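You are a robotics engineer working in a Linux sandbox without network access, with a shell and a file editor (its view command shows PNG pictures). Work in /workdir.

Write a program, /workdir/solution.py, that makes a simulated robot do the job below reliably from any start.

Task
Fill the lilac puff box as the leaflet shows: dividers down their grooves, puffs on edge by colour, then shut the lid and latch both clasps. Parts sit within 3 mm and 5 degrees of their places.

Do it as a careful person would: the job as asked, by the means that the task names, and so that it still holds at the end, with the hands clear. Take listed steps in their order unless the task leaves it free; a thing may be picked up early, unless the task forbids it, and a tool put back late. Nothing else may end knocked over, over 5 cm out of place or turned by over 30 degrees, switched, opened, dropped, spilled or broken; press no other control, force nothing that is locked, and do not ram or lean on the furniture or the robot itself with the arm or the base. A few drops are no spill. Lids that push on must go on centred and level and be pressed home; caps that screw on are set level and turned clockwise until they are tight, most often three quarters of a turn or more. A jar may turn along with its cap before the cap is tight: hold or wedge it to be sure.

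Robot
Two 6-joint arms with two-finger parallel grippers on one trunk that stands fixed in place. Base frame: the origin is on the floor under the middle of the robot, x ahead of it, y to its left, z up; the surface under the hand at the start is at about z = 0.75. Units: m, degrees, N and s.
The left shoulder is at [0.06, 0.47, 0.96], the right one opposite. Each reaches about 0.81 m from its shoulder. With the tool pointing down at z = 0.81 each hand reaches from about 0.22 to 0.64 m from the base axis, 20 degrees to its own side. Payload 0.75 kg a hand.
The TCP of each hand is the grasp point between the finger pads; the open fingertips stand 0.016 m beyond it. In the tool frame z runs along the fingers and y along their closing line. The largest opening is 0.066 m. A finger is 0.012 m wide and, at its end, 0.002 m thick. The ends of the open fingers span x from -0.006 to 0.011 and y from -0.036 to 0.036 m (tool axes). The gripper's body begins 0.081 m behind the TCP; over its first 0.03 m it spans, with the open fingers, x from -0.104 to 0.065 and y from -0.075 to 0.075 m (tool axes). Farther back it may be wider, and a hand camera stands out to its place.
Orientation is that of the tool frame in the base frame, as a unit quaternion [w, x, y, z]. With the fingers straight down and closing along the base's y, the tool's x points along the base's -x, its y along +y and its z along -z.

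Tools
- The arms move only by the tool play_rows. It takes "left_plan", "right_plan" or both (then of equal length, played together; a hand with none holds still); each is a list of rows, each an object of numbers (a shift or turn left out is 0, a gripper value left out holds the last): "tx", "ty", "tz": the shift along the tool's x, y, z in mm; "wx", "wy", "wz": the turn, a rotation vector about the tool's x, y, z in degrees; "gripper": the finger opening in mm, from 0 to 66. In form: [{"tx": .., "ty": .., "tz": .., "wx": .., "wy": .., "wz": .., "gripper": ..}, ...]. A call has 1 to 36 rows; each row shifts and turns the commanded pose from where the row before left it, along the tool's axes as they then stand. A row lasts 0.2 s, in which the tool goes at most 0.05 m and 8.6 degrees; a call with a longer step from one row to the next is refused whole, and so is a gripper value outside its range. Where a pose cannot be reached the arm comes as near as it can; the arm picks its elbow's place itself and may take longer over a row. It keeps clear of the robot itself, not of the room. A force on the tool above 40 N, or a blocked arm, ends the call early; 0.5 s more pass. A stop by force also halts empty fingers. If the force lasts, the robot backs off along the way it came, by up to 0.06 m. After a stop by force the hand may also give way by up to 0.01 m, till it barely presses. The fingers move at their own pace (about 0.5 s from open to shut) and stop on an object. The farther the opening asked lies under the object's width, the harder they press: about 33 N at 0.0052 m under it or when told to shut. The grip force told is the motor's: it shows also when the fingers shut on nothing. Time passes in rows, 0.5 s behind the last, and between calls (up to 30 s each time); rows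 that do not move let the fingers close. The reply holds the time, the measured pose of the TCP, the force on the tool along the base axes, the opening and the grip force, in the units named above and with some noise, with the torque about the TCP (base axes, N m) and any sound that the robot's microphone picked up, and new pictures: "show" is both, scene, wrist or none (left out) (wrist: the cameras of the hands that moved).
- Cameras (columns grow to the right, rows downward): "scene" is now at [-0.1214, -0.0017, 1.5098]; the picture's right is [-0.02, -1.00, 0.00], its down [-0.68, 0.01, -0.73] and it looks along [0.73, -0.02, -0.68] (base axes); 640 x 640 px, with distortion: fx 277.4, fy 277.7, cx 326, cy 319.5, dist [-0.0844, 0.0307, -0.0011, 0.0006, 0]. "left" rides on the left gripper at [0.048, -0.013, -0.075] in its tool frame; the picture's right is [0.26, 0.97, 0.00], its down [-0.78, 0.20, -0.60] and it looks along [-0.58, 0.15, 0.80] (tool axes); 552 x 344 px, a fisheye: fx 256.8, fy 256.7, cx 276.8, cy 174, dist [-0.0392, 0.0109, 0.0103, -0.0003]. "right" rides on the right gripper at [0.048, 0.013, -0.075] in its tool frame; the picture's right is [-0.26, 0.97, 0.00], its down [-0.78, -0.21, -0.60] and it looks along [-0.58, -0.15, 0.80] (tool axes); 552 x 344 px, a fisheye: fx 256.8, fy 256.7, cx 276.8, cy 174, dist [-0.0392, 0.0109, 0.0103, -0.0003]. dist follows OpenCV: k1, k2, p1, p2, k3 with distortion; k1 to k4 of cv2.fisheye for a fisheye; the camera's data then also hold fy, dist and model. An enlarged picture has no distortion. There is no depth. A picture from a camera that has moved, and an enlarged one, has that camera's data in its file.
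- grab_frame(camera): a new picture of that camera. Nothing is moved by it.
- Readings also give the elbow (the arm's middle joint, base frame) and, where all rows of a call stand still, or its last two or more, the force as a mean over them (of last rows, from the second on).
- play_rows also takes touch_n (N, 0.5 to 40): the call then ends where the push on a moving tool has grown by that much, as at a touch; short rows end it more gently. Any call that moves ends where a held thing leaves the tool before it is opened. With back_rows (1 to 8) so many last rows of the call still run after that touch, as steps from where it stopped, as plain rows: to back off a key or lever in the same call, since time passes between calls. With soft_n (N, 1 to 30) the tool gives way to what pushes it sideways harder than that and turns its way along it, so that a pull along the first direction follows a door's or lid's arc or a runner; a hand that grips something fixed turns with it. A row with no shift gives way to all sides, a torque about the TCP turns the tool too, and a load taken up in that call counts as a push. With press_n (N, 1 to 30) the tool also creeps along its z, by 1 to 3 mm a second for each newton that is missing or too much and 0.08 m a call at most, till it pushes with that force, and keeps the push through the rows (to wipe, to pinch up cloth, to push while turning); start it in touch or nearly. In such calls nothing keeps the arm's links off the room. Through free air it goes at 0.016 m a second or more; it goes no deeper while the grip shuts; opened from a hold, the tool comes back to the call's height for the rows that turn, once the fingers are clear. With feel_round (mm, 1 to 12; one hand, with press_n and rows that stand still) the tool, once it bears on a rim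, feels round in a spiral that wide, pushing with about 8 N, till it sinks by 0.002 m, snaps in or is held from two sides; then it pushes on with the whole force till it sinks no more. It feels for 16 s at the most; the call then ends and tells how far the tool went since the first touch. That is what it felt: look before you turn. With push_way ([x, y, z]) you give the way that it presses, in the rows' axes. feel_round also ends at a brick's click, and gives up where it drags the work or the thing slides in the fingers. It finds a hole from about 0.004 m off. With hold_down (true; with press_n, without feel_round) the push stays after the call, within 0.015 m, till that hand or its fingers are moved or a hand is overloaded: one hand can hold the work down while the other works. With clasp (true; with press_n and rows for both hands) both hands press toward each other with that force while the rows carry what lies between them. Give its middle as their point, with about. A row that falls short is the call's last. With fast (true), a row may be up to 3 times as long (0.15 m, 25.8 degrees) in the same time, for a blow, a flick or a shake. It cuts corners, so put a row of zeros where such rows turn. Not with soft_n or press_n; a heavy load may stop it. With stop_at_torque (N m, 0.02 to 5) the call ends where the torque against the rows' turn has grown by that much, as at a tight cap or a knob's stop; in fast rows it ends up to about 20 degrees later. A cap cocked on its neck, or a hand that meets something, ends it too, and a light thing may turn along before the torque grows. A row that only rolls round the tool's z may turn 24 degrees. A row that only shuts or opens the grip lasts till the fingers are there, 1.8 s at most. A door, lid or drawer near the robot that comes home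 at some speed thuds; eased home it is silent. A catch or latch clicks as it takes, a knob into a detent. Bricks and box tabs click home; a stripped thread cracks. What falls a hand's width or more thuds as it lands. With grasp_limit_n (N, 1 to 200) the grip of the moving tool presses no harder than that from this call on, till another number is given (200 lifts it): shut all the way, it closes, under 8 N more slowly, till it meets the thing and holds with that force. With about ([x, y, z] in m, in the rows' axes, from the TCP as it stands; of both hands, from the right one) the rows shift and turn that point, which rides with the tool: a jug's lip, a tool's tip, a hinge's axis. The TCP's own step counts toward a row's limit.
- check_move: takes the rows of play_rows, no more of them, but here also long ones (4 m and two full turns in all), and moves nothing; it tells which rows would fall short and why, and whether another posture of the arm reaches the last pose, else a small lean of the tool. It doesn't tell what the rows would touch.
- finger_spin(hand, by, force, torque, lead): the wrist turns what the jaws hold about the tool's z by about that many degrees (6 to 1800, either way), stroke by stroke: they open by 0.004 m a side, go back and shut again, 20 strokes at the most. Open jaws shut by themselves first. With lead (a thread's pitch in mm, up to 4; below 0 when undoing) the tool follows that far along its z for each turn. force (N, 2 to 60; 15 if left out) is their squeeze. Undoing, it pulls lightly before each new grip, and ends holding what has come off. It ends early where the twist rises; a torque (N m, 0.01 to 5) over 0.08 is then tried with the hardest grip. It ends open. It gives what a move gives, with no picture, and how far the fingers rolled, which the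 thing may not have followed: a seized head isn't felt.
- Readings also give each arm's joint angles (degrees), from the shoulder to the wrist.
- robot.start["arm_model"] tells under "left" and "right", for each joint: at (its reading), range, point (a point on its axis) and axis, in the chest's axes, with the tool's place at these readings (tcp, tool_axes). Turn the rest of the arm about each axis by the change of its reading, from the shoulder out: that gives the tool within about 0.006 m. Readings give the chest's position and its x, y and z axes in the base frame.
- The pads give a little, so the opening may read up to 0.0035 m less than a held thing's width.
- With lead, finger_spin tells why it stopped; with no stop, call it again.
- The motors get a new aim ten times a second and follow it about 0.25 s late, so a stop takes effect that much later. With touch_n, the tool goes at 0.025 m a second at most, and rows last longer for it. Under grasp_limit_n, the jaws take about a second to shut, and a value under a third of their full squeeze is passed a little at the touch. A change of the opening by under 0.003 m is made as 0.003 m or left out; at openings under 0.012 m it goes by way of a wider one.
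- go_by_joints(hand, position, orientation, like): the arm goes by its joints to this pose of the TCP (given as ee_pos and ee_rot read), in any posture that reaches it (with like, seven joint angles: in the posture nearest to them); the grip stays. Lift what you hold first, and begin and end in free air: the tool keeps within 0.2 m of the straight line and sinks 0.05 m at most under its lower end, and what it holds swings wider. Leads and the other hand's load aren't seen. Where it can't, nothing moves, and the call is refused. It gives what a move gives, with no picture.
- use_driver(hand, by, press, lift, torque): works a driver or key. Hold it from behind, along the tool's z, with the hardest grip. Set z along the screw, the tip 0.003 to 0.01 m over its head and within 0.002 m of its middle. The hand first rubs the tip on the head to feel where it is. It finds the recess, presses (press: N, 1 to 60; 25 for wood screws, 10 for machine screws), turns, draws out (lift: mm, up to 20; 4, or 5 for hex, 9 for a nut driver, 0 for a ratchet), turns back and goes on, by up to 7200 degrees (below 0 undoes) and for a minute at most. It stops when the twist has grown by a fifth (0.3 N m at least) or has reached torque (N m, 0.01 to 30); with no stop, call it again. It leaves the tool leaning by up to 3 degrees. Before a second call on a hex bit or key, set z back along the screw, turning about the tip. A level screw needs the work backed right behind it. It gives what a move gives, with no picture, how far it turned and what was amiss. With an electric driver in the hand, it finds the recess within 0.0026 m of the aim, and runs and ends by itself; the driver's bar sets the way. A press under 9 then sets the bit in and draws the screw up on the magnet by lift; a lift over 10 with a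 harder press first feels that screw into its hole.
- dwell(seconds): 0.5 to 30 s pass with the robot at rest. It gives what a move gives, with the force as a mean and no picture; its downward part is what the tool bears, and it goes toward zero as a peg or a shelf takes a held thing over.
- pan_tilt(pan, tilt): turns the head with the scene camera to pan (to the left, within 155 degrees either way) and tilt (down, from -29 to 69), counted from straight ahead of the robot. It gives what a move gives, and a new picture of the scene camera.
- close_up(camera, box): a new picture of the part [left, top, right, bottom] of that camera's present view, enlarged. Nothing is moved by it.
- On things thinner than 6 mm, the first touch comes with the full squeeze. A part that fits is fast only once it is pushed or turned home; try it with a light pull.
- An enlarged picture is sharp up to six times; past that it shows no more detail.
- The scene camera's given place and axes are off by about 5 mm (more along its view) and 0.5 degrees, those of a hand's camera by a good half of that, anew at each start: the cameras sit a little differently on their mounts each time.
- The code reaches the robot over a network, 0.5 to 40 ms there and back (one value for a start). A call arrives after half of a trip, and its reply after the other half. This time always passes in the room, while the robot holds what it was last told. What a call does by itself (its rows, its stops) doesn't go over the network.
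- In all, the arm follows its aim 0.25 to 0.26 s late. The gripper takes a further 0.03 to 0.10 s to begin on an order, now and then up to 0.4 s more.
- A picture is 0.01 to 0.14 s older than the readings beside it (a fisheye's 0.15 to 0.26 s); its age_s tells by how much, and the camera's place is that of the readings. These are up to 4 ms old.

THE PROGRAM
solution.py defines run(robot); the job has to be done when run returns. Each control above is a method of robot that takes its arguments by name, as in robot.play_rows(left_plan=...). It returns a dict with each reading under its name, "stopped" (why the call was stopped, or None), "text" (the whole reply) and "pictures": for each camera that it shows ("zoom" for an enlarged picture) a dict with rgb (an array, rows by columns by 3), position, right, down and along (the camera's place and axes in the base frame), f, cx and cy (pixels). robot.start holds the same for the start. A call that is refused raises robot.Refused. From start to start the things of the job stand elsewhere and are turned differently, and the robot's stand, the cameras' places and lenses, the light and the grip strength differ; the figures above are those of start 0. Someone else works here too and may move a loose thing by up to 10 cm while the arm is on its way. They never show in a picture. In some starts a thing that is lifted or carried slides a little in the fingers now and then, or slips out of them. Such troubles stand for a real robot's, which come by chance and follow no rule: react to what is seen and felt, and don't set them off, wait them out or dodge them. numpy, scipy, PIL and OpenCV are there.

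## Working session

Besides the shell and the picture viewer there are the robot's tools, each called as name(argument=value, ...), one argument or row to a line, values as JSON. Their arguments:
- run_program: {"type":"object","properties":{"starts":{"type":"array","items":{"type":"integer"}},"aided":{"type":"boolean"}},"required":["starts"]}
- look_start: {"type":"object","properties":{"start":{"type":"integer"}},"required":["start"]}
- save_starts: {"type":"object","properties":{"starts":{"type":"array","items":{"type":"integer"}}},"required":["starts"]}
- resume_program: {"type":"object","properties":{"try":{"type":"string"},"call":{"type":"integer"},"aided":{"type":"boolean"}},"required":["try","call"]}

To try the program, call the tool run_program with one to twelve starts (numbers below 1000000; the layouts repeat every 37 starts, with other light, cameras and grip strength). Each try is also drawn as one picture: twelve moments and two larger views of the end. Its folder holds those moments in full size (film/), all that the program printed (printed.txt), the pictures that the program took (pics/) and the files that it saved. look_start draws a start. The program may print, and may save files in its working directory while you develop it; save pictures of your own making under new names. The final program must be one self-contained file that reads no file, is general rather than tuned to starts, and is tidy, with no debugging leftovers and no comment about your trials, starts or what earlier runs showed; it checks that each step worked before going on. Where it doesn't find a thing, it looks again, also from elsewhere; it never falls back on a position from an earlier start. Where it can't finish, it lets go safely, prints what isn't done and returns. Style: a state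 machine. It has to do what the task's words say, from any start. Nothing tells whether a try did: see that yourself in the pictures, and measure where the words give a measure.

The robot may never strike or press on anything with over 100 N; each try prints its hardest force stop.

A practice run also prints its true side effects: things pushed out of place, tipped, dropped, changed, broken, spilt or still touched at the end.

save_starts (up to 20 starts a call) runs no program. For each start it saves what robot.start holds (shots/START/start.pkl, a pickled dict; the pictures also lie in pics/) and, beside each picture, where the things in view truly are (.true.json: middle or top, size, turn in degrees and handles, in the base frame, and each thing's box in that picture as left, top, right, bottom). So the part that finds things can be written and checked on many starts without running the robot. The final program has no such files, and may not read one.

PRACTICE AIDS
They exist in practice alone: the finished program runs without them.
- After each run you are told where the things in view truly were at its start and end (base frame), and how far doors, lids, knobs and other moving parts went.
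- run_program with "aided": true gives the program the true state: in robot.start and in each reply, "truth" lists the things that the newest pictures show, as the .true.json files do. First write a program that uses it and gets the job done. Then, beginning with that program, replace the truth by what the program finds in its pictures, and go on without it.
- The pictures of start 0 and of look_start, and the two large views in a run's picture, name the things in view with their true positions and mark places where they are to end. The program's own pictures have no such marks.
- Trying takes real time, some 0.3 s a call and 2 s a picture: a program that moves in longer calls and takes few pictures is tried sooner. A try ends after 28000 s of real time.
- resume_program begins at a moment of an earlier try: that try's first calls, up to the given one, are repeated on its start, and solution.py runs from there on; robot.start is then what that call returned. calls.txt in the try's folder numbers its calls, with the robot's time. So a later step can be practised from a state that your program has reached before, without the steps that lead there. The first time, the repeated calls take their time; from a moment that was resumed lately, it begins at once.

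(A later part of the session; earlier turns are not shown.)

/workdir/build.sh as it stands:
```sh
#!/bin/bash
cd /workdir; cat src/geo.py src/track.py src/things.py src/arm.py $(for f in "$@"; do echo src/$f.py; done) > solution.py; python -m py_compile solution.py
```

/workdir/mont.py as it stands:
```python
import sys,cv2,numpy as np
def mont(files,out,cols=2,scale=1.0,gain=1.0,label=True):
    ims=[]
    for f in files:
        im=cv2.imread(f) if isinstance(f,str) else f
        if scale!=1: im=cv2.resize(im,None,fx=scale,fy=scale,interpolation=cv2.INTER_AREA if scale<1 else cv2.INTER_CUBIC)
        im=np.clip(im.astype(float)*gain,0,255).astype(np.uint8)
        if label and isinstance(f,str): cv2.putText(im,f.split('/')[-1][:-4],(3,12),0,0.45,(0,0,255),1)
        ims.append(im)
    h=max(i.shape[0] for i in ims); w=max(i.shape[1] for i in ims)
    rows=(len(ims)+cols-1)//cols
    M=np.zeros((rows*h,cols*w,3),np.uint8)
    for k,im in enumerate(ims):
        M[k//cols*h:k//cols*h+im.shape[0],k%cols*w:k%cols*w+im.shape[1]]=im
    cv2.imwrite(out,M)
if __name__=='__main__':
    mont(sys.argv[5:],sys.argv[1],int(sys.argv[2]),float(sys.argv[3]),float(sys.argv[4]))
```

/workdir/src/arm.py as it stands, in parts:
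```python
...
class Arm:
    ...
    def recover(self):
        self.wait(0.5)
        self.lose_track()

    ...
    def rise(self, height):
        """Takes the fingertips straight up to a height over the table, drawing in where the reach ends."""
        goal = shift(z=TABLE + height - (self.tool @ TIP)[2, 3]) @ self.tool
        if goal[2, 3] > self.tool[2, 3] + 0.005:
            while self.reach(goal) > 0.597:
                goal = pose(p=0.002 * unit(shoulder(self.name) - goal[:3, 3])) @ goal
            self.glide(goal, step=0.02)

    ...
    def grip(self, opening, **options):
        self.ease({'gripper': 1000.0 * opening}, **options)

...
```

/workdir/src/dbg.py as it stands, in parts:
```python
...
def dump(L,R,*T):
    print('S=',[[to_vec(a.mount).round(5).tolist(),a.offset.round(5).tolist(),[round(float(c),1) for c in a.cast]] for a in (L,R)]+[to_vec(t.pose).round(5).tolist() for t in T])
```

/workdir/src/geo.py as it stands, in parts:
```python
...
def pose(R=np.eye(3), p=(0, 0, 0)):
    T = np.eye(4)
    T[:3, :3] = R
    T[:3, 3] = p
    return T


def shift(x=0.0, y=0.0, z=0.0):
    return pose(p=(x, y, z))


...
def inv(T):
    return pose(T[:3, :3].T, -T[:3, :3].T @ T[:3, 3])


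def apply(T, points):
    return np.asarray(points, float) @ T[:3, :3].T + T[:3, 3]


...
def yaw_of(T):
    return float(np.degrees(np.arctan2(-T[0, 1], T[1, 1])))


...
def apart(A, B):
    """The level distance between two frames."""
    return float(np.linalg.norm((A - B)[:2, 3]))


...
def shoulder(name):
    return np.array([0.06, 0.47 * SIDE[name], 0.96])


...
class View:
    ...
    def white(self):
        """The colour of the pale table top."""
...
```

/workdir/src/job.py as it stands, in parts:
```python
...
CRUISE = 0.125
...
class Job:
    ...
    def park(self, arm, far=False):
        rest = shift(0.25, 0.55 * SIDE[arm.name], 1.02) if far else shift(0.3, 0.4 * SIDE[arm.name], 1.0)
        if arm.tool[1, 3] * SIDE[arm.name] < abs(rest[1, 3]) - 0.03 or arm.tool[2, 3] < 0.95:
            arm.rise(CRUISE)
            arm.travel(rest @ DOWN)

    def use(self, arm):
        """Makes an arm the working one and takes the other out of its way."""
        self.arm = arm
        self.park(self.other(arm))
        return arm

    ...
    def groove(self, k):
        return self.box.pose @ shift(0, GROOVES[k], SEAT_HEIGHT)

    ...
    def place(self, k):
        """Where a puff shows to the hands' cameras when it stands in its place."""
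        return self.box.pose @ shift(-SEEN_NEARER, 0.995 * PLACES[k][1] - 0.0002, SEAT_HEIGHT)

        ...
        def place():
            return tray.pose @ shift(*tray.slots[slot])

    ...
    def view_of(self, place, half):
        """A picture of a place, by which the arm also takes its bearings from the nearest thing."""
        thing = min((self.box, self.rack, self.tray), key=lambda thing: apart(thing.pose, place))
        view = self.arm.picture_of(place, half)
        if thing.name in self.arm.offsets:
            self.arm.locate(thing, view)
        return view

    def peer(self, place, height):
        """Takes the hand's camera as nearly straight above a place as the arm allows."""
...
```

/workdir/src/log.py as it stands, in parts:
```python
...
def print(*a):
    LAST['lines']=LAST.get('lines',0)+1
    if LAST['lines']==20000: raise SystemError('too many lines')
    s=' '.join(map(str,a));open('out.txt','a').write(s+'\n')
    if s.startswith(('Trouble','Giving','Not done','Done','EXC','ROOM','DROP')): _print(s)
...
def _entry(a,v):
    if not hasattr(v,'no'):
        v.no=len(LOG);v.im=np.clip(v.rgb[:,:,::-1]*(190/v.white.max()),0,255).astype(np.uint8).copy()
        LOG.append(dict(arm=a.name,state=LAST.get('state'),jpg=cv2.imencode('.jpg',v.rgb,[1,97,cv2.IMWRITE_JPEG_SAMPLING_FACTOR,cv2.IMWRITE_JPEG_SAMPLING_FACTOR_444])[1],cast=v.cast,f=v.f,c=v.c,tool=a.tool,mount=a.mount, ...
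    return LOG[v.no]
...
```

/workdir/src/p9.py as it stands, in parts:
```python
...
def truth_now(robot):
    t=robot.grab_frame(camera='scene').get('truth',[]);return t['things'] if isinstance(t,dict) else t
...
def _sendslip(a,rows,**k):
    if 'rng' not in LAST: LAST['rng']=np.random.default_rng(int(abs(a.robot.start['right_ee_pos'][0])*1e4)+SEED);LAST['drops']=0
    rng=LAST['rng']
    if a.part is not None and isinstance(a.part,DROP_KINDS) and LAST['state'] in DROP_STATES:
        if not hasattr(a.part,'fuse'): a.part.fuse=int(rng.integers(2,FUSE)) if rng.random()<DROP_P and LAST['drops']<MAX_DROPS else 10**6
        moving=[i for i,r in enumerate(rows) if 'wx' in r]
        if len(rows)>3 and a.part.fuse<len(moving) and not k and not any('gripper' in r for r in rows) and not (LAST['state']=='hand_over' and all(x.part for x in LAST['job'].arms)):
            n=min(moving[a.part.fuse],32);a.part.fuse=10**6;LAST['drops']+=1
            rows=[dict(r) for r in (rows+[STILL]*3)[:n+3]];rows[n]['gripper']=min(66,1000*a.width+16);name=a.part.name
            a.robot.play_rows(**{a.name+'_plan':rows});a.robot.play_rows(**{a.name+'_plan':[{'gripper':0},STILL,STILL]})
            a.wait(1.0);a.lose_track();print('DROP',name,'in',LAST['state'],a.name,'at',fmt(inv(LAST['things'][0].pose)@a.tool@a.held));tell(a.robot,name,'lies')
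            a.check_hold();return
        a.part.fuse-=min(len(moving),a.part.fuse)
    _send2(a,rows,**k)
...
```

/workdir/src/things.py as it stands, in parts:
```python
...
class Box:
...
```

View /workdir/v/a.png

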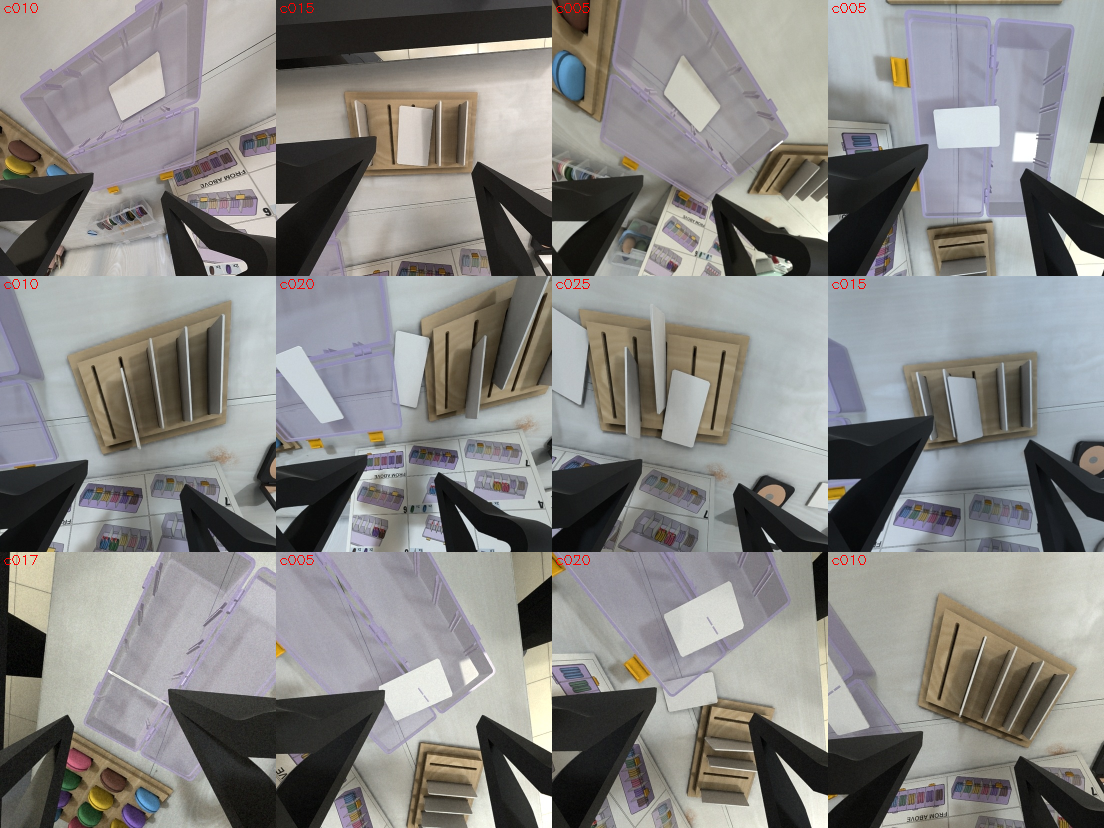

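```bash
cd /workdir
head -n -1 src/p8.py | sed 's/rng.integers(2,FUSE)/rng.integers(FUSE0,FUSE)/' > src/p9.py; cat >> src/p9.py <<'E'
SEED=2;DROP_KINDS=(Divider,);DROP_P=0.7;FUSE0=3;FUSE=19;MAX_DROPS=5;DROP_STATES=('seat_divider',)
def probe(job):
    state=job.begin;known=[];cases=[]
    while state:
        if not job.rack.full and not any(a.part for a in job.arms): break
        try: state=state()
        except Strayed as s:
            for a in job.arms: a.recover()
            arm=job.use(min(job.arms,key=lambda a:apart(pose(p=shoulder(a.name)),s.place)));arm.rise(CRUISE);arm.grip(0.066);nos=[]
            for d in(0.055,-0.055):
                job.peer(s.place@shift(y=d),0.26);v=job.view_of(s.place,0.9);e=_entry(arm,v);e['tool1']=arm.tool;e['poses1']={t.name:t.pose for t in LAST['things']};e['full']=set(job.rack.full);nos.append(v.no)
                cv2.imwrite('c%03d.jpg'%v.no,np.clip(v.rgb[:,:,::-1]*(190/v.white.max()),0,255).astype(np.uint8))
            for a in job.arms: job.park(a,far=True)
            t=[x for x in truth_now(job.robot) if x['name']=='divider' or 'box' in x['name']]
            B=job.box.pose
            odd=[x for x in t if x['name']=='divider' and all(np.linalg.norm(np.array(x['centre'])-k)>0.014 for k in [np.array(y['centre']) for y in known]+[job.groove(j)[:3,3] for j in job.box.dividers]+[apply(job.rack.pose,job.rack.slots[j]) for j in job.rack.full])]
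            print('ODD',nos,[((apply(inv(B),x['centre'])*1000).round(),round(x['yaw']-yaw_of(B)),x['tilt']) for x in odd])
            cases.append(dict(nos=nos,place=s.place,odd=odd,known=list(known),truth=t));known+=odd;pickle.dump(cases,open('cases.pkl','wb'))
            state=job.choose
        except Trouble as t: print('Trouble',t);state=job.regroup
        except Stuck as t: print('Trouble stuck',t);break
E
./build.sh job log p9
```

```text
(no output)
```

run_program(
  starts=[1,2,5,6,7,8,10,13,14,18,25,27],
  aided=true,
)

```text
start 1: the program ran to its end; ended at 229 s after 154 calls; force stops 0; side effects: none; picture: runs/040_start1/film.png
truly, at the start (base frame, m): lilac puff box middle [0.455, 0.049, 0.779], turned -87.0 degrees; divider middle [0.386, 0.462, 0.785], turned -63.0 degrees; divider middle [0.403, 0.428, 0.785], turned -63.0 degrees; divider middle [0.42, 0.394, 0.785], turned -63.0 degrees; divider middle [0.437, 0.361, 0.785], turned -63.0 degrees; divider middle [0.455, 0.327, 0.785], turned -63.0 degrees; brown cushion puff middle [0.408, -0.179, 0.785], turned 5.0 degrees; brown cushion puff middle [0.501, -0.327, 0.785], turned 5.0 degrees; purple cushion puff middle [0.337, -0.289, 0.785], turned 5.0 degrees; purple cushion puff middle [0.492, -0.224, 0.785], turned 5.0 degrees; pink cushion puff middle [0.421, -0.334, 0.785], turned 5.0 degrees; pink cushion puff middle [0.328, -0.186, 0.785], turned 5.0 degrees; yellow cushion puff middle [0.412, -0.231, 0.785], turned 5.0 degrees; yellow cushion puff middle [0.496, -0.276, 0.785], turned 5.0 degrees; green cushion puff middle [0.333, -0.237, 0.785], turned 5.0 degrees; green cushion puff middle [0.417, -0.282, 0.785], turned 5.0 degrees
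truly, at the end (base frame, m): lilac puff box middle [0.453, 0.052, 0.779], turned -87.0 degrees; divider middle [0.443, 0.426, 0.794], turned -63.0 degrees; divider middle [0.402, 0.429, 0.785], turned -63.0 degrees; divider middle [0.42, 0.393, 0.785], turned -63.0 degrees; divider middle [0.451, -0.035, 0.805], turned -85.0 degrees; divider middle [0.537, 0.244, 0.751], turned -49.0 degrees; brown cushion puff middle [0.408, -0.179, 0.785], turned 5.0 degrees; brown cushion puff middle [0.501, -0.327, 0.785], turned 5.0 degrees; purple cushion puff middle [0.337, -0.289, 0.785], turned 5.0 degrees; purple cushion puff middle [0.492, -0.224, 0.785], turned 5.0 degrees; pink cushion puff middle [0.421, -0.334, 0.785], turned 5.0 degrees; pink cushion puff middle [0.328, -0.186, 0.785], turned 5.0 degrees; yellow cushion puff middle [0.412, -0.231, 0.785], turned 5.0 degrees; yellow cushion puff middle [0.496, -0.276, 0.785], turned 5.0 degrees; green cushion puff middle [0.333, -0.237, 0.785], turned 5.0 degrees; green cushion puff middle [0.417, -0.282, 0.785], turned 5.0 degrees
DROP divider in seat_divider left at [ 28.   21.  118.7] [ 0.6 -5.5  4.6]
DROP divider in seat_divider right at [  1.1 -88.  103.4] [ 0.1 -7.5  0.2]
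DROP divider in seat_divider left at [ -2.  346.1 117.8] [-0.4 -0.  23. ]
DROP divider in seat_divider left at [ 42.9 285.8 130.2] [ 0.8 -1.9 16.3]
DROP divider in seat_divider left at [ 55.9 268.4 135.6] [ 1.4 -2.  13.6]
Done score: n 15 worst P1 482.9 P3 414.6 P5 400.7 yaw 38

start 2: the program ran to its end; ended at 280 s after 193 calls; force stops 0; side effects: none; picture: runs/040_start2/film.png
truly, at the start (base frame, m): lilac puff box middle [0.406, 0.065, 0.779], turned -95.0 degrees; divider middle [0.465, 0.418, 0.785], turned -80.0 degrees; divider middle [0.471, 0.381, 0.785], turned -80.0 degrees; divider middle [0.478, 0.343, 0.785], turned -80.0 degrees; divider middle [0.484, 0.306, 0.785], turned -80.0 degrees; divider middle [0.491, 0.268, 0.785], turned -80.0 degrees; brown cushion puff middle [0.353, -0.143, 0.785], turned -8.0 degrees; brown cushion puff middle [0.411, -0.309, 0.785], turned -8.0 degrees; purple cushion puff middle [0.259, -0.235, 0.785], turned -8.0 degrees; purple cushion puff middle [0.425, -0.206, 0.785], turned -8.0 degrees; pink cushion puff middle [0.331, -0.298, 0.785], turned -8.0 degrees; pink cushion puff middle [0.274, -0.132, 0.785], turned -8.0 degrees; yellow cushion puff middle [0.346, -0.195, 0.785], turned -8.0 degrees; yellow cushion puff middle [0.418, -0.257, 0.785], turned -8.0 degrees; green cushion puff middle [0.267, -0.183, 0.785], turned -8.0 degrees; green cushion puff middle [0.339, -0.246, 0.785], turned -8.0 degrees
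truly, at the end (base frame, m): lilac puff box middle [0.394, 0.058, 0.779], turned -96.0 degrees; divider middle [0.475, 0.368, 0.775], turned -70.0 degrees; divider middle [0.397, 0.058, 0.783], turned -96.0 degrees; divider middle [0.394, 0.063, 0.755], turned 165.0 degrees; divider middle [0.392, 0.014, 0.781], turned -96.0 degrees; divider middle [0.388, -0.03, 0.781], turned -96.0 degrees; brown cushion puff middle [0.353, -0.143, 0.785], turned -8.0 degrees; brown cushion puff middle [0.411, -0.309, 0.785], turned -8.0 degrees; purple cushion puff middle [0.259, -0.235, 0.785], turned -8.0 degrees; purple cushion puff middle [0.425, -0.206, 0.785], turned -8.0 degrees; pink cushion puff middle [0.331, -0.298, 0.785], turned -8.0 degrees; pink cushion puff middle [0.274, -0.132, 0.785], turned -8.0 degrees; yellow cushion puff middle [0.346, -0.195, 0.785], turned -8.0 degrees; yellow cushion puff middle [0.418, -0.257, 0.785], turned -8.0 degrees; green cushion puff middle [0.267, -0.183, 0.785], turned -8.0 degrees; green cushion puff middle [0.339, -0.246, 0.785], turned -8.0 degrees
DROP divider in seat_divider left at [ 1.   1.  93.7] [ 0.2 -6.7  0.3]
DROP divider in seat_divider left at [ 45.6 242.5 115.1] [ 1.7 -2.   9.6]
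Done score: n 15 worst P1 467.5 P3 377.8 P5 374.9 yaw 26

start 5: the program ran to its end; ended at 167 s after 120 calls; force stops 0; side effects: none; picture: runs/040_start5/film.png
truly, at the start (base frame, m): lilac puff box middle [0.463, 0.121, 0.779], turned -76.0 degrees; divider middle [0.437, 0.494, 0.785], turned -71.0 degrees; divider middle [0.45, 0.458, 0.785], turned -71.0 degrees; divider middle [0.462, 0.423, 0.785], turned -71.0 degrees; divider middle [0.475, 0.387, 0.785], turned -71.0 degrees; divider middle [0.488, 0.351, 0.785], turned -71.0 degrees; brown cushion puff middle [0.385, -0.106, 0.785], turned 13.0 degrees; brown cushion puff middle [0.498, -0.24, 0.785], turned 13.0 degrees; purple cushion puff middle [0.331, -0.225, 0.785], turned 13.0 degrees; purple cushion puff middle [0.475, -0.138, 0.785], turned 13.0 degrees; pink cushion puff middle [0.42, -0.258, 0.785], turned 13.0 degrees; pink cushion puff middle [0.307, -0.124, 0.785], turned 13.0 degrees; yellow cushion puff middle [0.397, -0.157, 0.785], turned 13.0 degrees; yellow cushion puff middle [0.486, -0.189, 0.785], turned 13.0 degrees; green cushion puff middle [0.319, -0.175, 0.785], turned 13.0 degrees; green cushion puff middle [0.409, -0.207, 0.785], turned 13.0 degrees
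truly, at the end (base frame, m): lilac puff box middle [0.463, 0.121, 0.779], turned -76.0 degrees; divider middle [0.578, 0.396, 0.756], turned -161.0 degrees; divider middle [0.45, 0.458, 0.785], turned -71.0 degrees; divider middle [0.462, 0.422, 0.785], turned -71.0 degrees; divider middle [0.475, 0.386, 0.785], turned -71.0 degrees; divider middle [0.487, 0.352, 0.785], turned -71.0 degrees; brown cushion puff middle [0.385, -0.106, 0.785], turned 13.0 degrees; brown cushion puff middle [0.498, -0.24, 0.785], turned 13.0 degrees; purple cushion puff middle [0.331, -0.225, 0.785], turned 13.0 degrees; purple cushion puff middle [0.475, -0.138, 0.785], turned 13.0 degrees; pink cushion puff middle [0.42, -0.258, 0.785], turned 13.0 degrees; pink cushion puff middle [0.307, -0.124, 0.785], turned 13.0 degrees; yellow cushion puff middle [0.397, -0.157, 0.785], turned 13.0 degrees; yellow cushion puff middle [0.486, -0.189, 0.785], turned 13.0 degrees; green cushion puff middle [0.319, -0.175, 0.785], turned 13.0 degrees; green cushion puff middle [0.409, -0.207, 0.785], turned 13.0 degrees
DROP divider in seat_divider left at [ 75.  217.1  84.9] [0.2 0.3 5.6]
DROP divider in seat_divider left at [ 68.4 255.5 115.4] [-0.1  0.   6.9]
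DROP divider in seat_divider left at [ 65.3 289.6 116.9] [-0.1  0.   7.2]
DROP divider in seat_divider left at [ 61.2 329.4 106.2] [-0.3  0.1  7.5]
DROP divider in seat_divider left at [107.  107.5 127.9] [ 1.9 -1.6  0.2]
Done score: n 15 worst P1 463.3 P3 419.6 P5 394.6 yaw 5

start 6: the program ran to its end; ended at 284 s after 183 calls; force stops 0; side effects: none; picture: runs/040_start6/film.png
truly, at the start (base frame, m): lilac puff box middle [0.36, -0.038, 0.779], turned -91.0 degrees; divider middle [0.401, 0.358, 0.785], turned -101.0 degrees; divider middle [0.393, 0.321, 0.785], turned -101.0 degrees; divider middle [0.386, 0.283, 0.785], turned -101.0 degrees; divider middle [0.379, 0.246, 0.785], turned -101.0 degrees; divider middle [0.372, 0.209, 0.785], turned -101.0 degrees; brown cushion puff middle [0.393, -0.252, 0.785], turned -1.0 degrees; brown cushion puff middle [0.47, -0.409, 0.785], turned -1.0 degrees; purple cushion puff middle [0.311, -0.354, 0.785], turned -1.0 degrees; purple cushion puff middle [0.472, -0.305, 0.785], turned -1.0 degrees; pink cushion puff middle [0.39, -0.408, 0.785], turned -1.0 degrees; pink cushion puff middle [0.313, -0.25, 0.785], turned -1.0 degrees; yellow cushion puff middle [0.392, -0.304, 0.785], turned -1.0 degrees; yellow cushion puff middle [0.471, -0.357, 0.785], turned -1.0 degrees; green cushion puff middle [0.312, -0.302, 0.785], turned -1.0 degrees; green cushion puff middle [0.391, -0.356, 0.785], turned -1.0 degrees
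truly, at the end (base frame, m): lilac puff box middle [0.354, -0.039, 0.779], turned -91.0 degrees; divider middle [0.357, -0.039, 0.781], turned -91.0 degrees; divider middle [0.461, 0.133, 0.754], turned 119.0 degrees; divider middle [0.381, 0.158, 0.756], turned 80.0 degrees; divider middle [0.356, -0.082, 0.781], turned -91.0 degrees; divider middle [0.355, -0.127, 0.781], turned -91.0 degrees; brown cushion puff middle [0.393, -0.252, 0.785], turned -1.0 degrees; brown cushion puff middle [0.47, -0.409, 0.785], turned -1.0 degrees; purple cushion puff middle [0.311, -0.354, 0.785], turned -1.0 degrees; purple cushion puff middle [0.472, -0.305, 0.785], turned -1.0 degrees; pink cushion puff middle [0.39, -0.408, 0.785], turned -1.0 degrees; pink cushion puff middle [0.313, -0.25, 0.785], turned -1.0 degrees; yellow cushion puff middle [0.392, -0.304, 0.785], turned -1.0 degrees; yellow cushion puff middle [0.471, -0.357, 0.785], turned -1.0 degrees; green cushion puff middle [0.312, -0.302, 0.785], turned -1.0 degrees; green cushion puff middle [0.391, -0.356, 0.785], turned -1.0 degrees
DROP divider in seat_divider left at [ 55.5 141.4 126.3] [ 1.7 -2.3 -6.1]
DROP divider in seat_divider left at [ 63.3 142.4 125.4] [ 1.6 -2.2 -5.9]
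Done score: n 15 worst P1 484.3 P5 383.7 P3 375.0 yaw 30

start 7: the program ran to its end; ended at 239 s after 157 calls; force stops 0; side effects: none; picture: runs/040_start7/film.png
truly, at the start (base frame, m): lilac puff box middle [0.402, -0.051, 0.779], turned -104.0 degrees; divider middle [0.481, 0.359, 0.785], turned -96.0 degrees; divider middle [0.478, 0.321, 0.785], turned -96.0 degrees; divider middle [0.474, 0.283, 0.785], turned -96.0 degrees; divider middle [0.47, 0.245, 0.785], turned -96.0 degrees; divider middle [0.466, 0.208, 0.785], turned -96.0 degrees; brown cushion puff middle [0.415, -0.255, 0.785], turned -3.0 degrees; brown cushion puff middle [0.487, -0.415, 0.785], turned -3.0 degrees; purple cushion puff middle [0.33, -0.355, 0.785], turned -3.0 degrees; purple cushion puff middle [0.492, -0.311, 0.785], turned -3.0 degrees; pink cushion puff middle [0.407, -0.411, 0.785], turned -3.0 degrees; pink cushion puff middle [0.335, -0.251, 0.785], turned -3.0 degrees; yellow cushion puff middle [0.412, -0.307, 0.785], turned -3.0 degrees; yellow cushion puff middle [0.49, -0.363, 0.785], turned -3.0 degrees; green cushion puff middle [0.332, -0.303, 0.785], turned -3.0 degrees; green cushion puff middle [0.41, -0.359, 0.785], turned -3.0 degrees
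truly, at the end (base frame, m): lilac puff box middle [0.399, -0.047, 0.779], turned -104.0 degrees; divider middle [0.508, 0.099, 0.751], turned 60.0 degrees; divider middle [0.477, 0.321, 0.785], turned -96.0 degrees; divider middle [0.505, 0.154, 0.756], turned 84.0 degrees; divider middle [0.47, 0.245, 0.785], turned -96.0 degrees; divider middle [0.379, -0.132, 0.781], turned -104.0 degrees; brown cushion puff middle [0.415, -0.255, 0.785], turned -3.0 degrees; brown cushion puff middle [0.487, -0.415, 0.785], turned -3.0 degrees; purple cushion puff middle [0.33, -0.355, 0.785], turned -3.0 degrees; purple cushion puff middle [0.492, -0.311, 0.785], turned -3.0 degrees; pink cushion puff middle [0.407, -0.411, 0.785], turned -3.0 degrees; pink cushion puff middle [0.335, -0.251, 0.785], turned -3.0 degrees; yellow cushion puff middle [0.412, -0.307, 0.785], turned -3.0 degrees; yellow cushion puff middle [0.49, -0.363, 0.785], turned -3.0 degrees; green cushion puff middle [0.332, -0.303, 0.785], turned -3.0 degrees; green cushion puff middle [0.41, -0.359, 0.785], turned -3.0 degrees
DROP divider in seat_divider left at [ -6.4 306.9 115.8] [0.1 0.1 9.2]
DROP divider in seat_divider left at [ 28.5 182.8 114.8] [ 1.  -3.5  3.3]
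DROP divider in seat_divider left at [-15.1 379.1  86.1] [-0.2 -0.   8.7]
DROP divider in seat_divider left at [ 15.   75.6 116.2] [ 0.3 -5.9  0.3]
Done score: n 15 worst P1 469.7 P5 376.3 P3 372.8 yaw 16

start 8: the program ran to its end; ended at 211 s after 142 calls; force stops 0; side effects: pb divider1 is still touched; picture: runs/040_start8/film.png
truly, at the start (base frame, m): lilac puff box middle [0.377, 0.058, 0.779], turned -78.0 degrees; divider middle [0.372, 0.454, 0.785], turned -114.0 degrees; divider middle [0.357, 0.419, 0.785], turned -114.0 degrees; divider middle [0.341, 0.385, 0.785], turned -114.0 degrees; divider middle [0.326, 0.35, 0.785], turned -114.0 degrees; divider middle [0.311, 0.315, 0.785], turned -114.0 degrees; brown cushion puff middle [0.341, -0.198, 0.785], turned 3.0 degrees; brown cushion puff middle [0.429, -0.349, 0.785], turned 3.0 degrees; purple cushion puff middle [0.266, -0.305, 0.785], turned 3.0 degrees; purple cushion puff middle [0.424, -0.246, 0.785], turned 3.0 degrees; pink cushion puff middle [0.349, -0.353, 0.785], turned 3.0 degrees; pink cushion puff middle [0.261, -0.202, 0.785], turned 3.0 degrees; yellow cushion puff middle [0.344, -0.249, 0.785], turned 3.0 degrees; yellow cushion puff middle [0.426, -0.297, 0.785], turned 3.0 degrees; green cushion puff middle [0.264, -0.253, 0.785], turned 3.0 degrees; green cushion puff middle [0.346, -0.301, 0.785], turned 3.0 degrees
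truly, at the end (base frame, m): lilac puff box middle [0.373, 0.058, 0.779], turned -80.0 degrees; divider middle [0.372, 0.454, 0.785], turned -114.0 degrees; divider middle [0.389, 0.02, 0.861], turned -79.0 degrees; divider middle [0.443, 0.108, 0.807], turned -170.0 degrees; divider middle [0.38, 0.037, 0.775], turned 46.0 degrees; divider middle [0.311, 0.315, 0.785], turned -113.0 degrees; brown cushion puff middle [0.341, -0.198, 0.785], turned 3.0 degrees; brown cushion puff middle [0.429, -0.349, 0.785], turned 3.0 degrees; purple cushion puff middle [0.266, -0.305, 0.785], turned 3.0 degrees; purple cushion puff middle [0.424, -0.246, 0.785], turned 3.0 degrees; pink cushion puff middle [0.349, -0.353, 0.785], turned 3.0 degrees; pink cushion puff middle [0.261, -0.202, 0.785], turned 3.0 degrees; yellow cushion puff middle [0.344, -0.249, 0.785], turned 3.0 degrees; yellow cushion puff middle [0.426, -0.297, 0.785], turned 3.0 degrees; green cushion puff middle [0.264, -0.253, 0.785], turned 3.0 degrees; green cushion puff middle [0.346, -0.301, 0.785], turned 3.0 degrees
DROP divider in seat_divider left at [-14.  265.5  86.9] [  0.2   0.1 -36. ]
DROP divider in seat_divider left at [  0.1 -45.3 111. ] [ 0.1 -6.7 -0.2]
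DROP divider in seat_divider left at [ 15.6 -16.4 118.7] [ 1.1 -4.7 -4.5]
Trouble stuck setting in divider 3 has failed 8 times
Done score: n 15 worst P1 512.1 P3 431.3 P5 425.0 yaw 36

start 10: the program ran to its end; ended at 238 s after 153 calls; force stops 0; side effects: none; picture: runs/040_start10/film.png
truly, at the start (base frame, m): lilac puff box middle [0.471, -0.008, 0.779], turned -100.0 degrees; divider middle [0.43, 0.356, 0.785], turned -97.0 degrees; divider middle [0.426, 0.318, 0.785], turned -97.0 degrees; divider middle [0.421, 0.28, 0.785], turned -97.0 degrees; divider middle [0.417, 0.243, 0.785], turned -97.0 degrees; divider middle [0.412, 0.205, 0.785], turned -97.0 degrees; brown cushion puff middle [0.381, -0.271, 0.785], turned 10.0 degrees; brown cushion puff middle [0.487, -0.411, 0.785], turned 10.0 degrees; purple cushion puff middle [0.32, -0.388, 0.785], turned 10.0 degrees; purple cushion puff middle [0.469, -0.308, 0.785], turned 10.0 degrees; pink cushion puff middle [0.408, -0.425, 0.785], turned 10.0 degrees; pink cushion puff middle [0.302, -0.285, 0.785], turned 10.0 degrees; yellow cushion puff middle [0.39, -0.322, 0.785], turned 10.0 degrees; yellow cushion puff middle [0.478, -0.36, 0.785], turned 10.0 degrees; green cushion puff middle [0.311, -0.336, 0.785], turned 10.0 degrees; green cushion puff middle [0.399, -0.374, 0.785], turned 10.0 degrees
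truly, at the end (base frame, m): lilac puff box middle [0.471, -0.006, 0.779], turned -99.0 degrees; divider middle [0.442, 0.297, 0.775], turned -164.0 degrees; divider middle [0.473, -0.006, 0.786], turned -99.0 degrees; divider middle [0.473, 0.017, 0.758], turned -103.0 degrees; divider middle [0.48, 0.03, 0.755], turned 62.0 degrees; divider middle [0.463, 0.149, 0.773], turned -97.0 degrees; brown cushion puff middle [0.381, -0.271, 0.785], turned 10.0 degrees; brown cushion puff middle [0.487, -0.411, 0.785], turned 10.0 degrees; purple cushion puff middle [0.32, -0.388, 0.785], turned 10.0 degrees; purple cushion puff middle [0.469, -0.308, 0.785], turned 10.0 degrees; pink cushion puff middle [0.408, -0.425, 0.785], turned 10.0 degrees; pink cushion puff middle [0.302, -0.285, 0.785], turned 10.0 degrees; yellow cushion puff middle [0.39, -0.322, 0.785], turned 10.0 degrees; yellow cushion puff middle [0.478, -0.36, 0.785], turned 10.0 degrees; green cushion puff middle [0.311, -0.336, 0.785], turned 10.0 degrees; green cushion puff middle [0.399, -0.374, 0.785], turned 10.0 degrees
DROP divider in seat_divider left at [-12.1  53.  116.6] [ 0.4 -4.6  0.5]
DROP divider in seat_divider left at [ -2.7  -2.4 111.6] [ 0.2 -6.7 -0.2]
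DROP divider in seat_divider left at [ 3.7  2.8 95.2] [ 0.1 -7.2  0.4]
DROP divider in seat_divider right at [ 1.6  0.9 97.9] [ 0.9 -0.3 -0.1]
DROP divider in seat_divider left at [-20.3 227.9 127.9] [ 0.6 -1.6  0.9]
Done score: n 15 worst P1 504.6 P3 467.2 P5 436.9 yaw 25

start 13: the program ran to its end; ended at 177 s after 120 calls; force stops 0; side effects: none; picture: runs/040_start13/film.png
truly, at the start (base frame, m): lilac puff box middle [0.269, 0.054, 0.779], turned -80.0 degrees; divider middle [0.378, 0.47, 0.785], turned -91.0 degrees; divider middle [0.377, 0.432, 0.785], turned -91.0 degrees; divider middle [0.376, 0.394, 0.785], turned -91.0 degrees; divider middle [0.376, 0.356, 0.785], turned -91.0 degrees; divider middle [0.375, 0.318, 0.785], turned -91.0 degrees; brown cushion puff middle [0.368, -0.144, 0.785], turned -4.0 degrees; brown cushion puff middle [0.437, -0.306, 0.785], turned -4.0 degrees; purple cushion puff middle [0.281, -0.243, 0.785], turned -4.0 degrees; purple cushion puff middle [0.444, -0.202, 0.785], turned -4.0 degrees; pink cushion puff middle [0.357, -0.3, 0.785], turned -4.0 degrees; pink cushion puff middle [0.288, -0.139, 0.785], turned -4.0 degrees; yellow cushion puff middle [0.364, -0.196, 0.785], turned -4.0 degrees; yellow cushion puff middle [0.44, -0.254, 0.785], turned -4.0 degrees; green cushion puff middle [0.284, -0.191, 0.785], turned -4.0 degrees; green cushion puff middle [0.36, -0.248, 0.785], turned -4.0 degrees
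truly, at the end (base frame, m): lilac puff box middle [0.268, 0.054, 0.779], turned -80.0 degrees; divider middle [0.399, 0.212, 0.755], turned -103.0 degrees; divider middle [0.382, 0.233, 0.754], turned 77.0 degrees; divider middle [0.427, 0.266, 0.756], turned 89.0 degrees; divider middle [0.39, 0.355, 0.794], turned -91.0 degrees; divider middle [0.286, -0.032, 0.781], turned -80.0 degrees; brown cushion puff middle [0.368, -0.144, 0.785], turned -4.0 degrees; brown cushion puff middle [0.437, -0.306, 0.785], turned -4.0 degrees; purple cushion puff middle [0.281, -0.243, 0.785], turned -4.0 degrees; purple cushion puff middle [0.444, -0.202, 0.785], turned -4.0 degrees; pink cushion puff middle [0.357, -0.3, 0.785], turned -4.0 degrees; pink cushion puff middle [0.288, -0.139, 0.785], turned -4.0 degrees; yellow cushion puff middle [0.364, -0.196, 0.785], turned -4.0 degrees; yellow cushion puff middle [0.44, -0.254, 0.785], turned -4.0 degrees; green cushion puff middle [0.284, -0.191, 0.785], turned -4.0 degrees; green cushion puff middle [0.36, -0.248, 0.785], turned -4.0 degrees
DROP divider in seat_divider left at [159.6 273.3 115.7] [ -0.1   0.  -11.1]
DROP divider in seat_divider left at [156.  155.9 119.9] [ 1.9  0.4 -8. ]
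DROP divider in seat_divider left at [145.2 113.  120.7] [ 2.1  0.3 -6.1]
DROP divider in seat_divider left at [115.2  55.2 119.7] [ 2.7 -1.8 -4.2]
Done score: n 15 worst P1 495.7 P5 378.1 P3 362.8 yaw 23

start 14: the program ran to its end; ended at 208 s after 137 calls; force stops 0; side effects: none; picture: runs/040_start14/film.png
truly, at the start (base frame, m): lilac puff box middle [0.491, 0.094, 0.779], turned -77.0 degrees; divider middle [0.484, 0.466, 0.785], turned -64.0 degrees; divider middle [0.501, 0.432, 0.785], turned -64.0 degrees; divider middle [0.518, 0.398, 0.785], turned -64.0 degrees; divider middle [0.535, 0.364, 0.785], turned -64.0 degrees; divider middle [0.551, 0.33, 0.785], turned -64.0 degrees; brown cushion puff middle [0.425, -0.115, 0.785], turned 4.0 degrees; brown cushion puff middle [0.516, -0.265, 0.785], turned 4.0 degrees; purple cushion puff middle [0.353, -0.224, 0.785], turned 4.0 degrees; purple cushion puff middle [0.509, -0.161, 0.785], turned 4.0 degrees; pink cushion puff middle [0.436, -0.271, 0.785], turned 4.0 degrees; pink cushion puff middle [0.345, -0.121, 0.785], turned 4.0 degrees; yellow cushion puff middle [0.429, -0.167, 0.785], turned 4.0 degrees; yellow cushion puff middle [0.512, -0.213, 0.785], turned 4.0 degrees; green cushion puff middle [0.349, -0.172, 0.785], turned 4.0 degrees; green cushion puff middle [0.432, -0.219, 0.785], turned 4.0 degrees
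truly, at the end (base frame, m): lilac puff box middle [0.482, 0.092, 0.779], turned -80.0 degrees; divider middle [0.549, 0.36, 0.775], turned 23.0 degrees; divider middle [0.501, 0.432, 0.785], turned -64.0 degrees; divider middle [0.488, 0.073, 0.774], turned -170.0 degrees; divider middle [0.501, 0.007, 0.781], turned -79.0 degrees; divider middle [0.551, 0.329, 0.785], turned -64.0 degrees; brown cushion puff middle [0.425, -0.115, 0.785], turned 4.0 degrees; brown cushion puff middle [0.516, -0.265, 0.785], turned 4.0 degrees; purple cushion puff middle [0.353, -0.224, 0.785], turned 4.0 degrees; purple cushion puff middle [0.509, -0.161, 0.785], turned 4.0 degrees; pink cushion puff middle [0.436, -0.271, 0.785], turned 4.0 degrees; pink cushion puff middle [0.345, -0.121, 0.785], turned 4.0 degrees; yellow cushion puff middle [0.429, -0.167, 0.785], turned 4.0 degrees; yellow cushion puff middle [0.512, -0.213, 0.785], turned 4.0 degrees; green cushion puff middle [0.349, -0.172, 0.785], turned 4.0 degrees; green cushion puff middle [0.432, -0.219, 0.785], turned 4.0 degrees
DROP divider in seat_divider left at [108.9 216.8 105.4] [ 0.2  0.3 13.6]
DROP divider in seat_divider left at [  1.1 -42.6  93.4] [ 0.3 -6.7  0.3]
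DROP divider in seat_divider left at [ 83.  327.7 115.5] [-0.4 -0.  14.6]
DROP divider in seat_divider left at [ 96.7 162.  121.6] [ 1.4 -2.1  6.8]
Done score: n 15 worst P1 459.7 P3 391.9 P5 379.2 yaw 16

start 18: the program ran to its end; ended at 192 s after 130 calls; force stops 0; side effects: none; picture: runs/040_start18/film.png
truly, at the start (base frame, m): lilac puff box middle [0.318, 0.045, 0.779], turned -64.0 degrees; divider middle [0.359, 0.423, 0.785], turned -68.0 degrees; divider middle [0.373, 0.388, 0.785], turned -68.0 degrees; divider middle [0.388, 0.353, 0.785], turned -68.0 degrees; divider middle [0.402, 0.318, 0.785], turned -68.0 degrees; divider middle [0.416, 0.282, 0.785], turned -68.0 degrees; brown cushion puff middle [0.368, -0.183, 0.785], turned -15.0 degrees; brown cushion puff middle [0.405, -0.355, 0.785], turned -15.0 degrees; purple cushion puff middle [0.264, -0.263, 0.785], turned -15.0 degrees; purple cushion puff middle [0.432, -0.254, 0.785], turned -15.0 degrees; pink cushion puff middle [0.328, -0.334, 0.785], turned -15.0 degrees; pink cushion puff middle [0.291, -0.162, 0.785], turned -15.0 degrees; yellow cushion puff middle [0.355, -0.233, 0.785], turned -15.0 degrees; yellow cushion puff middle [0.418, -0.304, 0.785], turned -15.0 degrees; green cushion puff middle [0.277, -0.213, 0.785], turned -15.0 degrees; green cushion puff middle [0.341, -0.284, 0.785], turned -15.0 degrees
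truly, at the end (base frame, m): lilac puff box middle [0.319, 0.044, 0.779], turned -63.0 degrees; divider middle [0.34, 0.007, 0.783], turned -63.0 degrees; divider middle [0.374, 0.389, 0.785], turned -68.0 degrees; divider middle [0.449, 0.241, 0.765], turned 112.0 degrees; divider middle [0.403, 0.318, 0.785], turned -69.0 degrees; divider middle [0.355, -0.028, 0.755], turned -92.0 degrees; brown cushion puff middle [0.368, -0.183, 0.785], turned -15.0 degrees; brown cushion puff middle [0.405, -0.355, 0.785], turned -15.0 degrees; purple cushion puff middle [0.264, -0.263, 0.785], turned -15.0 degrees; purple cushion puff middle [0.432, -0.254, 0.785], turned -15.0 degrees; pink cushion puff middle [0.328, -0.334, 0.785], turned -15.0 degrees; pink cushion puff middle [0.291, -0.162, 0.785], turned -15.0 degrees; yellow cushion puff middle [0.355, -0.233, 0.785], turned -15.0 degrees; yellow cushion puff middle [0.418, -0.304, 0.785], turned -15.0 degrees; green cushion puff middle [0.277, -0.213, 0.785], turned -15.0 degrees; green cushion puff middle [0.341, -0.284, 0.785], turned -15.0 degrees
DROP divider in seat_divider left at [  2.4 -44.3  91. ] [-0.1 -7.   0.4]
DROP divider in seat_divider left at [180.2 139.6 119.8] [ 1.  -0.6 -3.5]
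DROP divider in seat_divider left at [120.9  42.8 125.1] [ 1.4 -2.9 -2.4]
DROP divider in seat_divider left at [201.4 283.8 117.1] [-0.1 -0.  -4.7]
Done score: n 15 worst P1 507.1 P5 391.0 P3 375.8 yaw 42

start 25: the program ran to its end; ended at 1067 s after 1170 calls; force stops 0; side effects: none; picture: runs/040_start25/film.png
truly, at the start (base frame, m): lilac puff box middle [0.518, 0.149, 0.779], turned -84.0 degrees; divider middle [0.556, 0.535, 0.785], turned -115.0 degrees; divider middle [0.54, 0.501, 0.785], turned -115.0 degrees; divider middle [0.524, 0.467, 0.785], turned -115.0 degrees; divider middle [0.508, 0.432, 0.785], turned -115.0 degrees; divider middle [0.492, 0.398, 0.785], turned -115.0 degrees; brown cushion puff middle [0.476, -0.066, 0.785], turned -5.0 degrees; brown cushion puff middle [0.541, -0.229, 0.785], turned -5.0 degrees; purple cushion puff middle [0.386, -0.162, 0.785], turned -5.0 degrees; purple cushion puff middle [0.551, -0.125, 0.785], turned -5.0 degrees; pink cushion puff middle [0.461, -0.221, 0.785], turned -5.0 degrees; pink cushion puff middle [0.396, -0.058, 0.785], turned -5.0 degrees; yellow cushion puff middle [0.471, -0.117, 0.785], turned -5.0 degrees; yellow cushion puff middle [0.546, -0.177, 0.785], turned -5.0 degrees; green cushion puff middle [0.391, -0.11, 0.785], turned -5.0 degrees; green cushion puff middle [0.466, -0.169, 0.785], turned -5.0 degrees
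truly, at the end (base frame, m): lilac puff box middle [0.518, 0.149, 0.779], turned -84.0 degrees; divider middle [0.524, 0.467, 0.785], turned -115.0 degrees; divider middle [0.508, 0.432, 0.785], turned -115.0 degrees; divider middle [0.492, 0.398, 0.785], turned -115.0 degrees; brown cushion puff middle [0.476, -0.066, 0.785], turned -5.0 degrees; brown cushion puff middle [0.541, -0.229, 0.785], turned -5.0 degrees; purple cushion puff middle [0.386, -0.162, 0.785], turned -5.0 degrees; purple cushion puff middle [0.551, -0.125, 0.785], turned -5.0 degrees; pink cushion puff middle [0.461, -0.221, 0.785], turned -5.0 degrees; pink cushion puff middle [0.396, -0.058, 0.785], turned -5.0 degrees; yellow cushion puff middle [0.471, -0.117, 0.785], turned -5.0 degrees; yellow cushion puff middle [0.546, -0.177, 0.785], turned -5.0 degrees; green cushion puff middle [0.391, -0.11, 0.785], turned -5.0 degrees; green cushion puff middle [0.466, -0.169, 0.785], turned -5.0 degrees; blue cushion puff middle [0.381, -0.213, 0.785], turned -5.0 degrees; blue cushion puff middle [0.556, -0.073, 0.785], turned -5.0 degrees
e the rack does not show from above
Trouble the rack does not show from above
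Trouble the rack does not show from above
Trouble the rack does not show from above
Trouble the rack does not show from above
Trouble the rack does not show from above
Trouble the rack does not show from above
Trouble the rack does not show from above
Trouble the rack does not show from above
Trouble the rack does not show from above
Trouble the rack does not show from above
Trouble the rack does not show from above
Trouble the rack does not show from above
Trouble the rack does not show from above
Trouble the rack does not show from above
Trouble the rack does not show from above
Trouble the rack does not show from above
Trouble the rack does not show from above
Trouble the rack does not show from above
Trouble the rack does not show from above
Trouble the rack does not show from above
Trouble the rack does not show from above
Trouble the rack does not show from above
Trouble the rack does not show from above
Trouble the rack does not show from above
Trouble the rack does not show from above
Trouble the rack does not show from above
Trouble the rack does not show from above
Trouble the rack does not show from above
Trouble the rack does not show from above
Trouble the rack does not show from above
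Trouble the rack does not show from above
Trouble the rack does not show from above
Trouble the rack does not show from above
Trouble the rack does not show from above
Trouble the rack does not show from above
Trouble the rack does not show from above
Trouble the rack does not show from above
Trouble the rack does not show from above
Trouble the rack does not show from above
Trouble the rack does not show from above
Trouble the rack does not show from above
Trouble the rack does not show from above
Trouble the rack does not show from above
Trouble the rack does not show from above
Trouble the rack does not show from above
Trouble the rack does not show from above
Trouble the rack does not show from above
EXC Traceback (most recent call last):
  File "solution.py", line 2291, in run
    if 'probe' in globals(): probe(job)
                             ~~~~~^^^^^
  File "solution.py", line 2333, in probe
    try: state=state()
               ~~~~~^^
  File "solution.py", line 2228, in g
    if LAST['n']>700: raise SystemError('too many states')
                      ^^^^^^^^^^^^^^^^^^^^^^^^^^^^^^^^^^^^
SystemError: too many states

Done score: n 15 worst P1 479.9 P3 389.8 P5 387.7 yaw 31

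start 27: the program ran to its end; ended at 292 s after 190 calls; force stops 0; side effects: none; picture: runs/040_start27/film.png
truly, at the start (base frame, m): lilac puff box middle [0.479, 0.048, 0.779], turned -67.0 degrees; divider middle [0.508, 0.426, 0.785], turned -96.0 degrees; divider middle [0.503, 0.388, 0.785], turned -96.0 degrees; divider middle [0.499, 0.351, 0.785], turned -96.0 degrees; divider middle [0.495, 0.313, 0.785], turned -96.0 degrees; divider middle [0.491, 0.275, 0.785], turned -96.0 degrees; brown cushion puff middle [0.461, -0.193, 0.785], turned -9.0 degrees; brown cushion puff middle [0.515, -0.359, 0.785], turned -9.0 degrees; purple cushion puff middle [0.365, -0.283, 0.785], turned -9.0 degrees; purple cushion puff middle [0.532, -0.257, 0.785], turned -9.0 degrees; pink cushion puff middle [0.436, -0.347, 0.785], turned -9.0 degrees; pink cushion puff middle [0.382, -0.18, 0.785], turned -9.0 degrees; yellow cushion puff middle [0.453, -0.244, 0.785], turned -9.0 degrees; yellow cushion puff middle [0.523, -0.308, 0.785], turned -9.0 degrees; green cushion puff middle [0.374, -0.232, 0.785], turned -9.0 degrees; green cushion puff middle [0.444, -0.296, 0.785], turned -9.0 degrees
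truly, at the end (base frame, m): lilac puff box middle [0.473, 0.041, 0.779], turned -68.0 degrees; divider middle [0.501, 0.371, 0.79], turned -96.0 degrees; divider middle [0.555, 0.113, 0.805], turned -158.0 degrees; divider middle [0.498, 0.351, 0.785], turned -96.0 degrees; divider middle [0.463, 0.046, 0.755], turned 22.0 degrees; divider middle [0.509, -0.039, 0.781], turned -68.0 degrees; brown cushion puff middle [0.461, -0.193, 0.785], turned -9.0 degrees; brown cushion puff middle [0.515, -0.359, 0.785], turned -9.0 degrees; purple cushion puff middle [0.365, -0.283, 0.785], turned -9.0 degrees; purple cushion puff middle [0.532, -0.257, 0.785], turned -9.0 degrees; pink cushion puff middle [0.436, -0.347, 0.785], turned -9.0 degrees; pink cushion puff middle [0.382, -0.18, 0.785], turned -9.0 degrees; yellow cushion puff middle [0.453, -0.244, 0.785], turned -9.0 degrees; yellow cushion puff middle [0.523, -0.308, 0.785], turned -9.0 degrees; green cushion puff middle [0.374, -0.232, 0.785], turned -9.0 degrees; green cushion puff middle [0.444, -0.296, 0.785], turned -9.0 degrees
DROP divider in seat_divider right at [ -3.8 -43.4  87.2] [ 0.1 -6.7  0.1]
DROP divider in seat_divider left at [137.5 278.3 115. ] [ -0.3  -0.  -28.2]
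DROP divider in seat_divider left at [ -3.2  -2.3 112.7] [ 0.1 -6.9 -0.3]
DROP divider in seat_divider left at [143.1 172.8 113.9] [  2.6   1.9 -18.4]
Done score: n 15 worst P1 500.7 P5 402.5 P3 388.1 yaw 31
```

```bash
cd /workdir && head -20 runs/040_start25/out.txt | cut -c1-200; python mont.py v/a.png 3 0.7 1 runs/040_start25/s000.jpg runs/040_start25/d001.jpg runs/040_start25/d002.jpg; ls runs | grep start25
```

```text
STATE begin call 0 t 0 goal None
STATE survey call 0 t 0 goal None
  survey tray [ 468.9 -148.7  750. ] [ 0.   0.  -5.6]
  survey box [519.5 142.7 750. ] [0.  0.  6.1]
  survey rack [ 417.7 -143.8  750. ] [ 0.   0.  -5.5]
STATE fetch_divider call 4 t 10 goal None
  0 l box ok {'wide': True} s 0.97 n 184 moved [-0.2  4.4  0.9] tip [ -2.8  -5.4 218.9] [ 2.1 -9.6 -2.8]
  1 l rack NO {'wide': True} s 0.41 n 71 moved [-1.6 -1.8  0.7] tip [-87.5 122.6 220.8] [-0.1 -9.9 -0.3]
Trouble the rack does not show from above
STATE regroup call 9 t 20 goal 4
STATE fetch_divider call 11 t 23 goal 4
  2 l rack NO {'wide': True} s 0.43 n 76 moved [-2.  -3.2  0.8] tip [-85.3 121.  221.6] [ -0.5 -10.5   0.6]
Trouble the rack does not show from above
STATE regroup call 14 t 25 goal 4
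STATE fetch_divider call 16 t 27 goal 4
  3 l rack NO {'wide': True} s 0.42 n 72 moved [-3.3 -4.   0.8] tip [-88.  122.3 218.1] [ 0.5 -9.9  0.3]
Trouble the rack does not show from above
STATE regroup call 19 t 30 goal 4
STATE fetch_divider call 21 t 32 goal 4
  4 l rack NO {'wide': True} s 0.43 n 71 moved [-2.  -3.2  0.8] tip [-88.  120.2 216.9] [-0.1 -9.4 -0.5]
027_start25
040_start25
```

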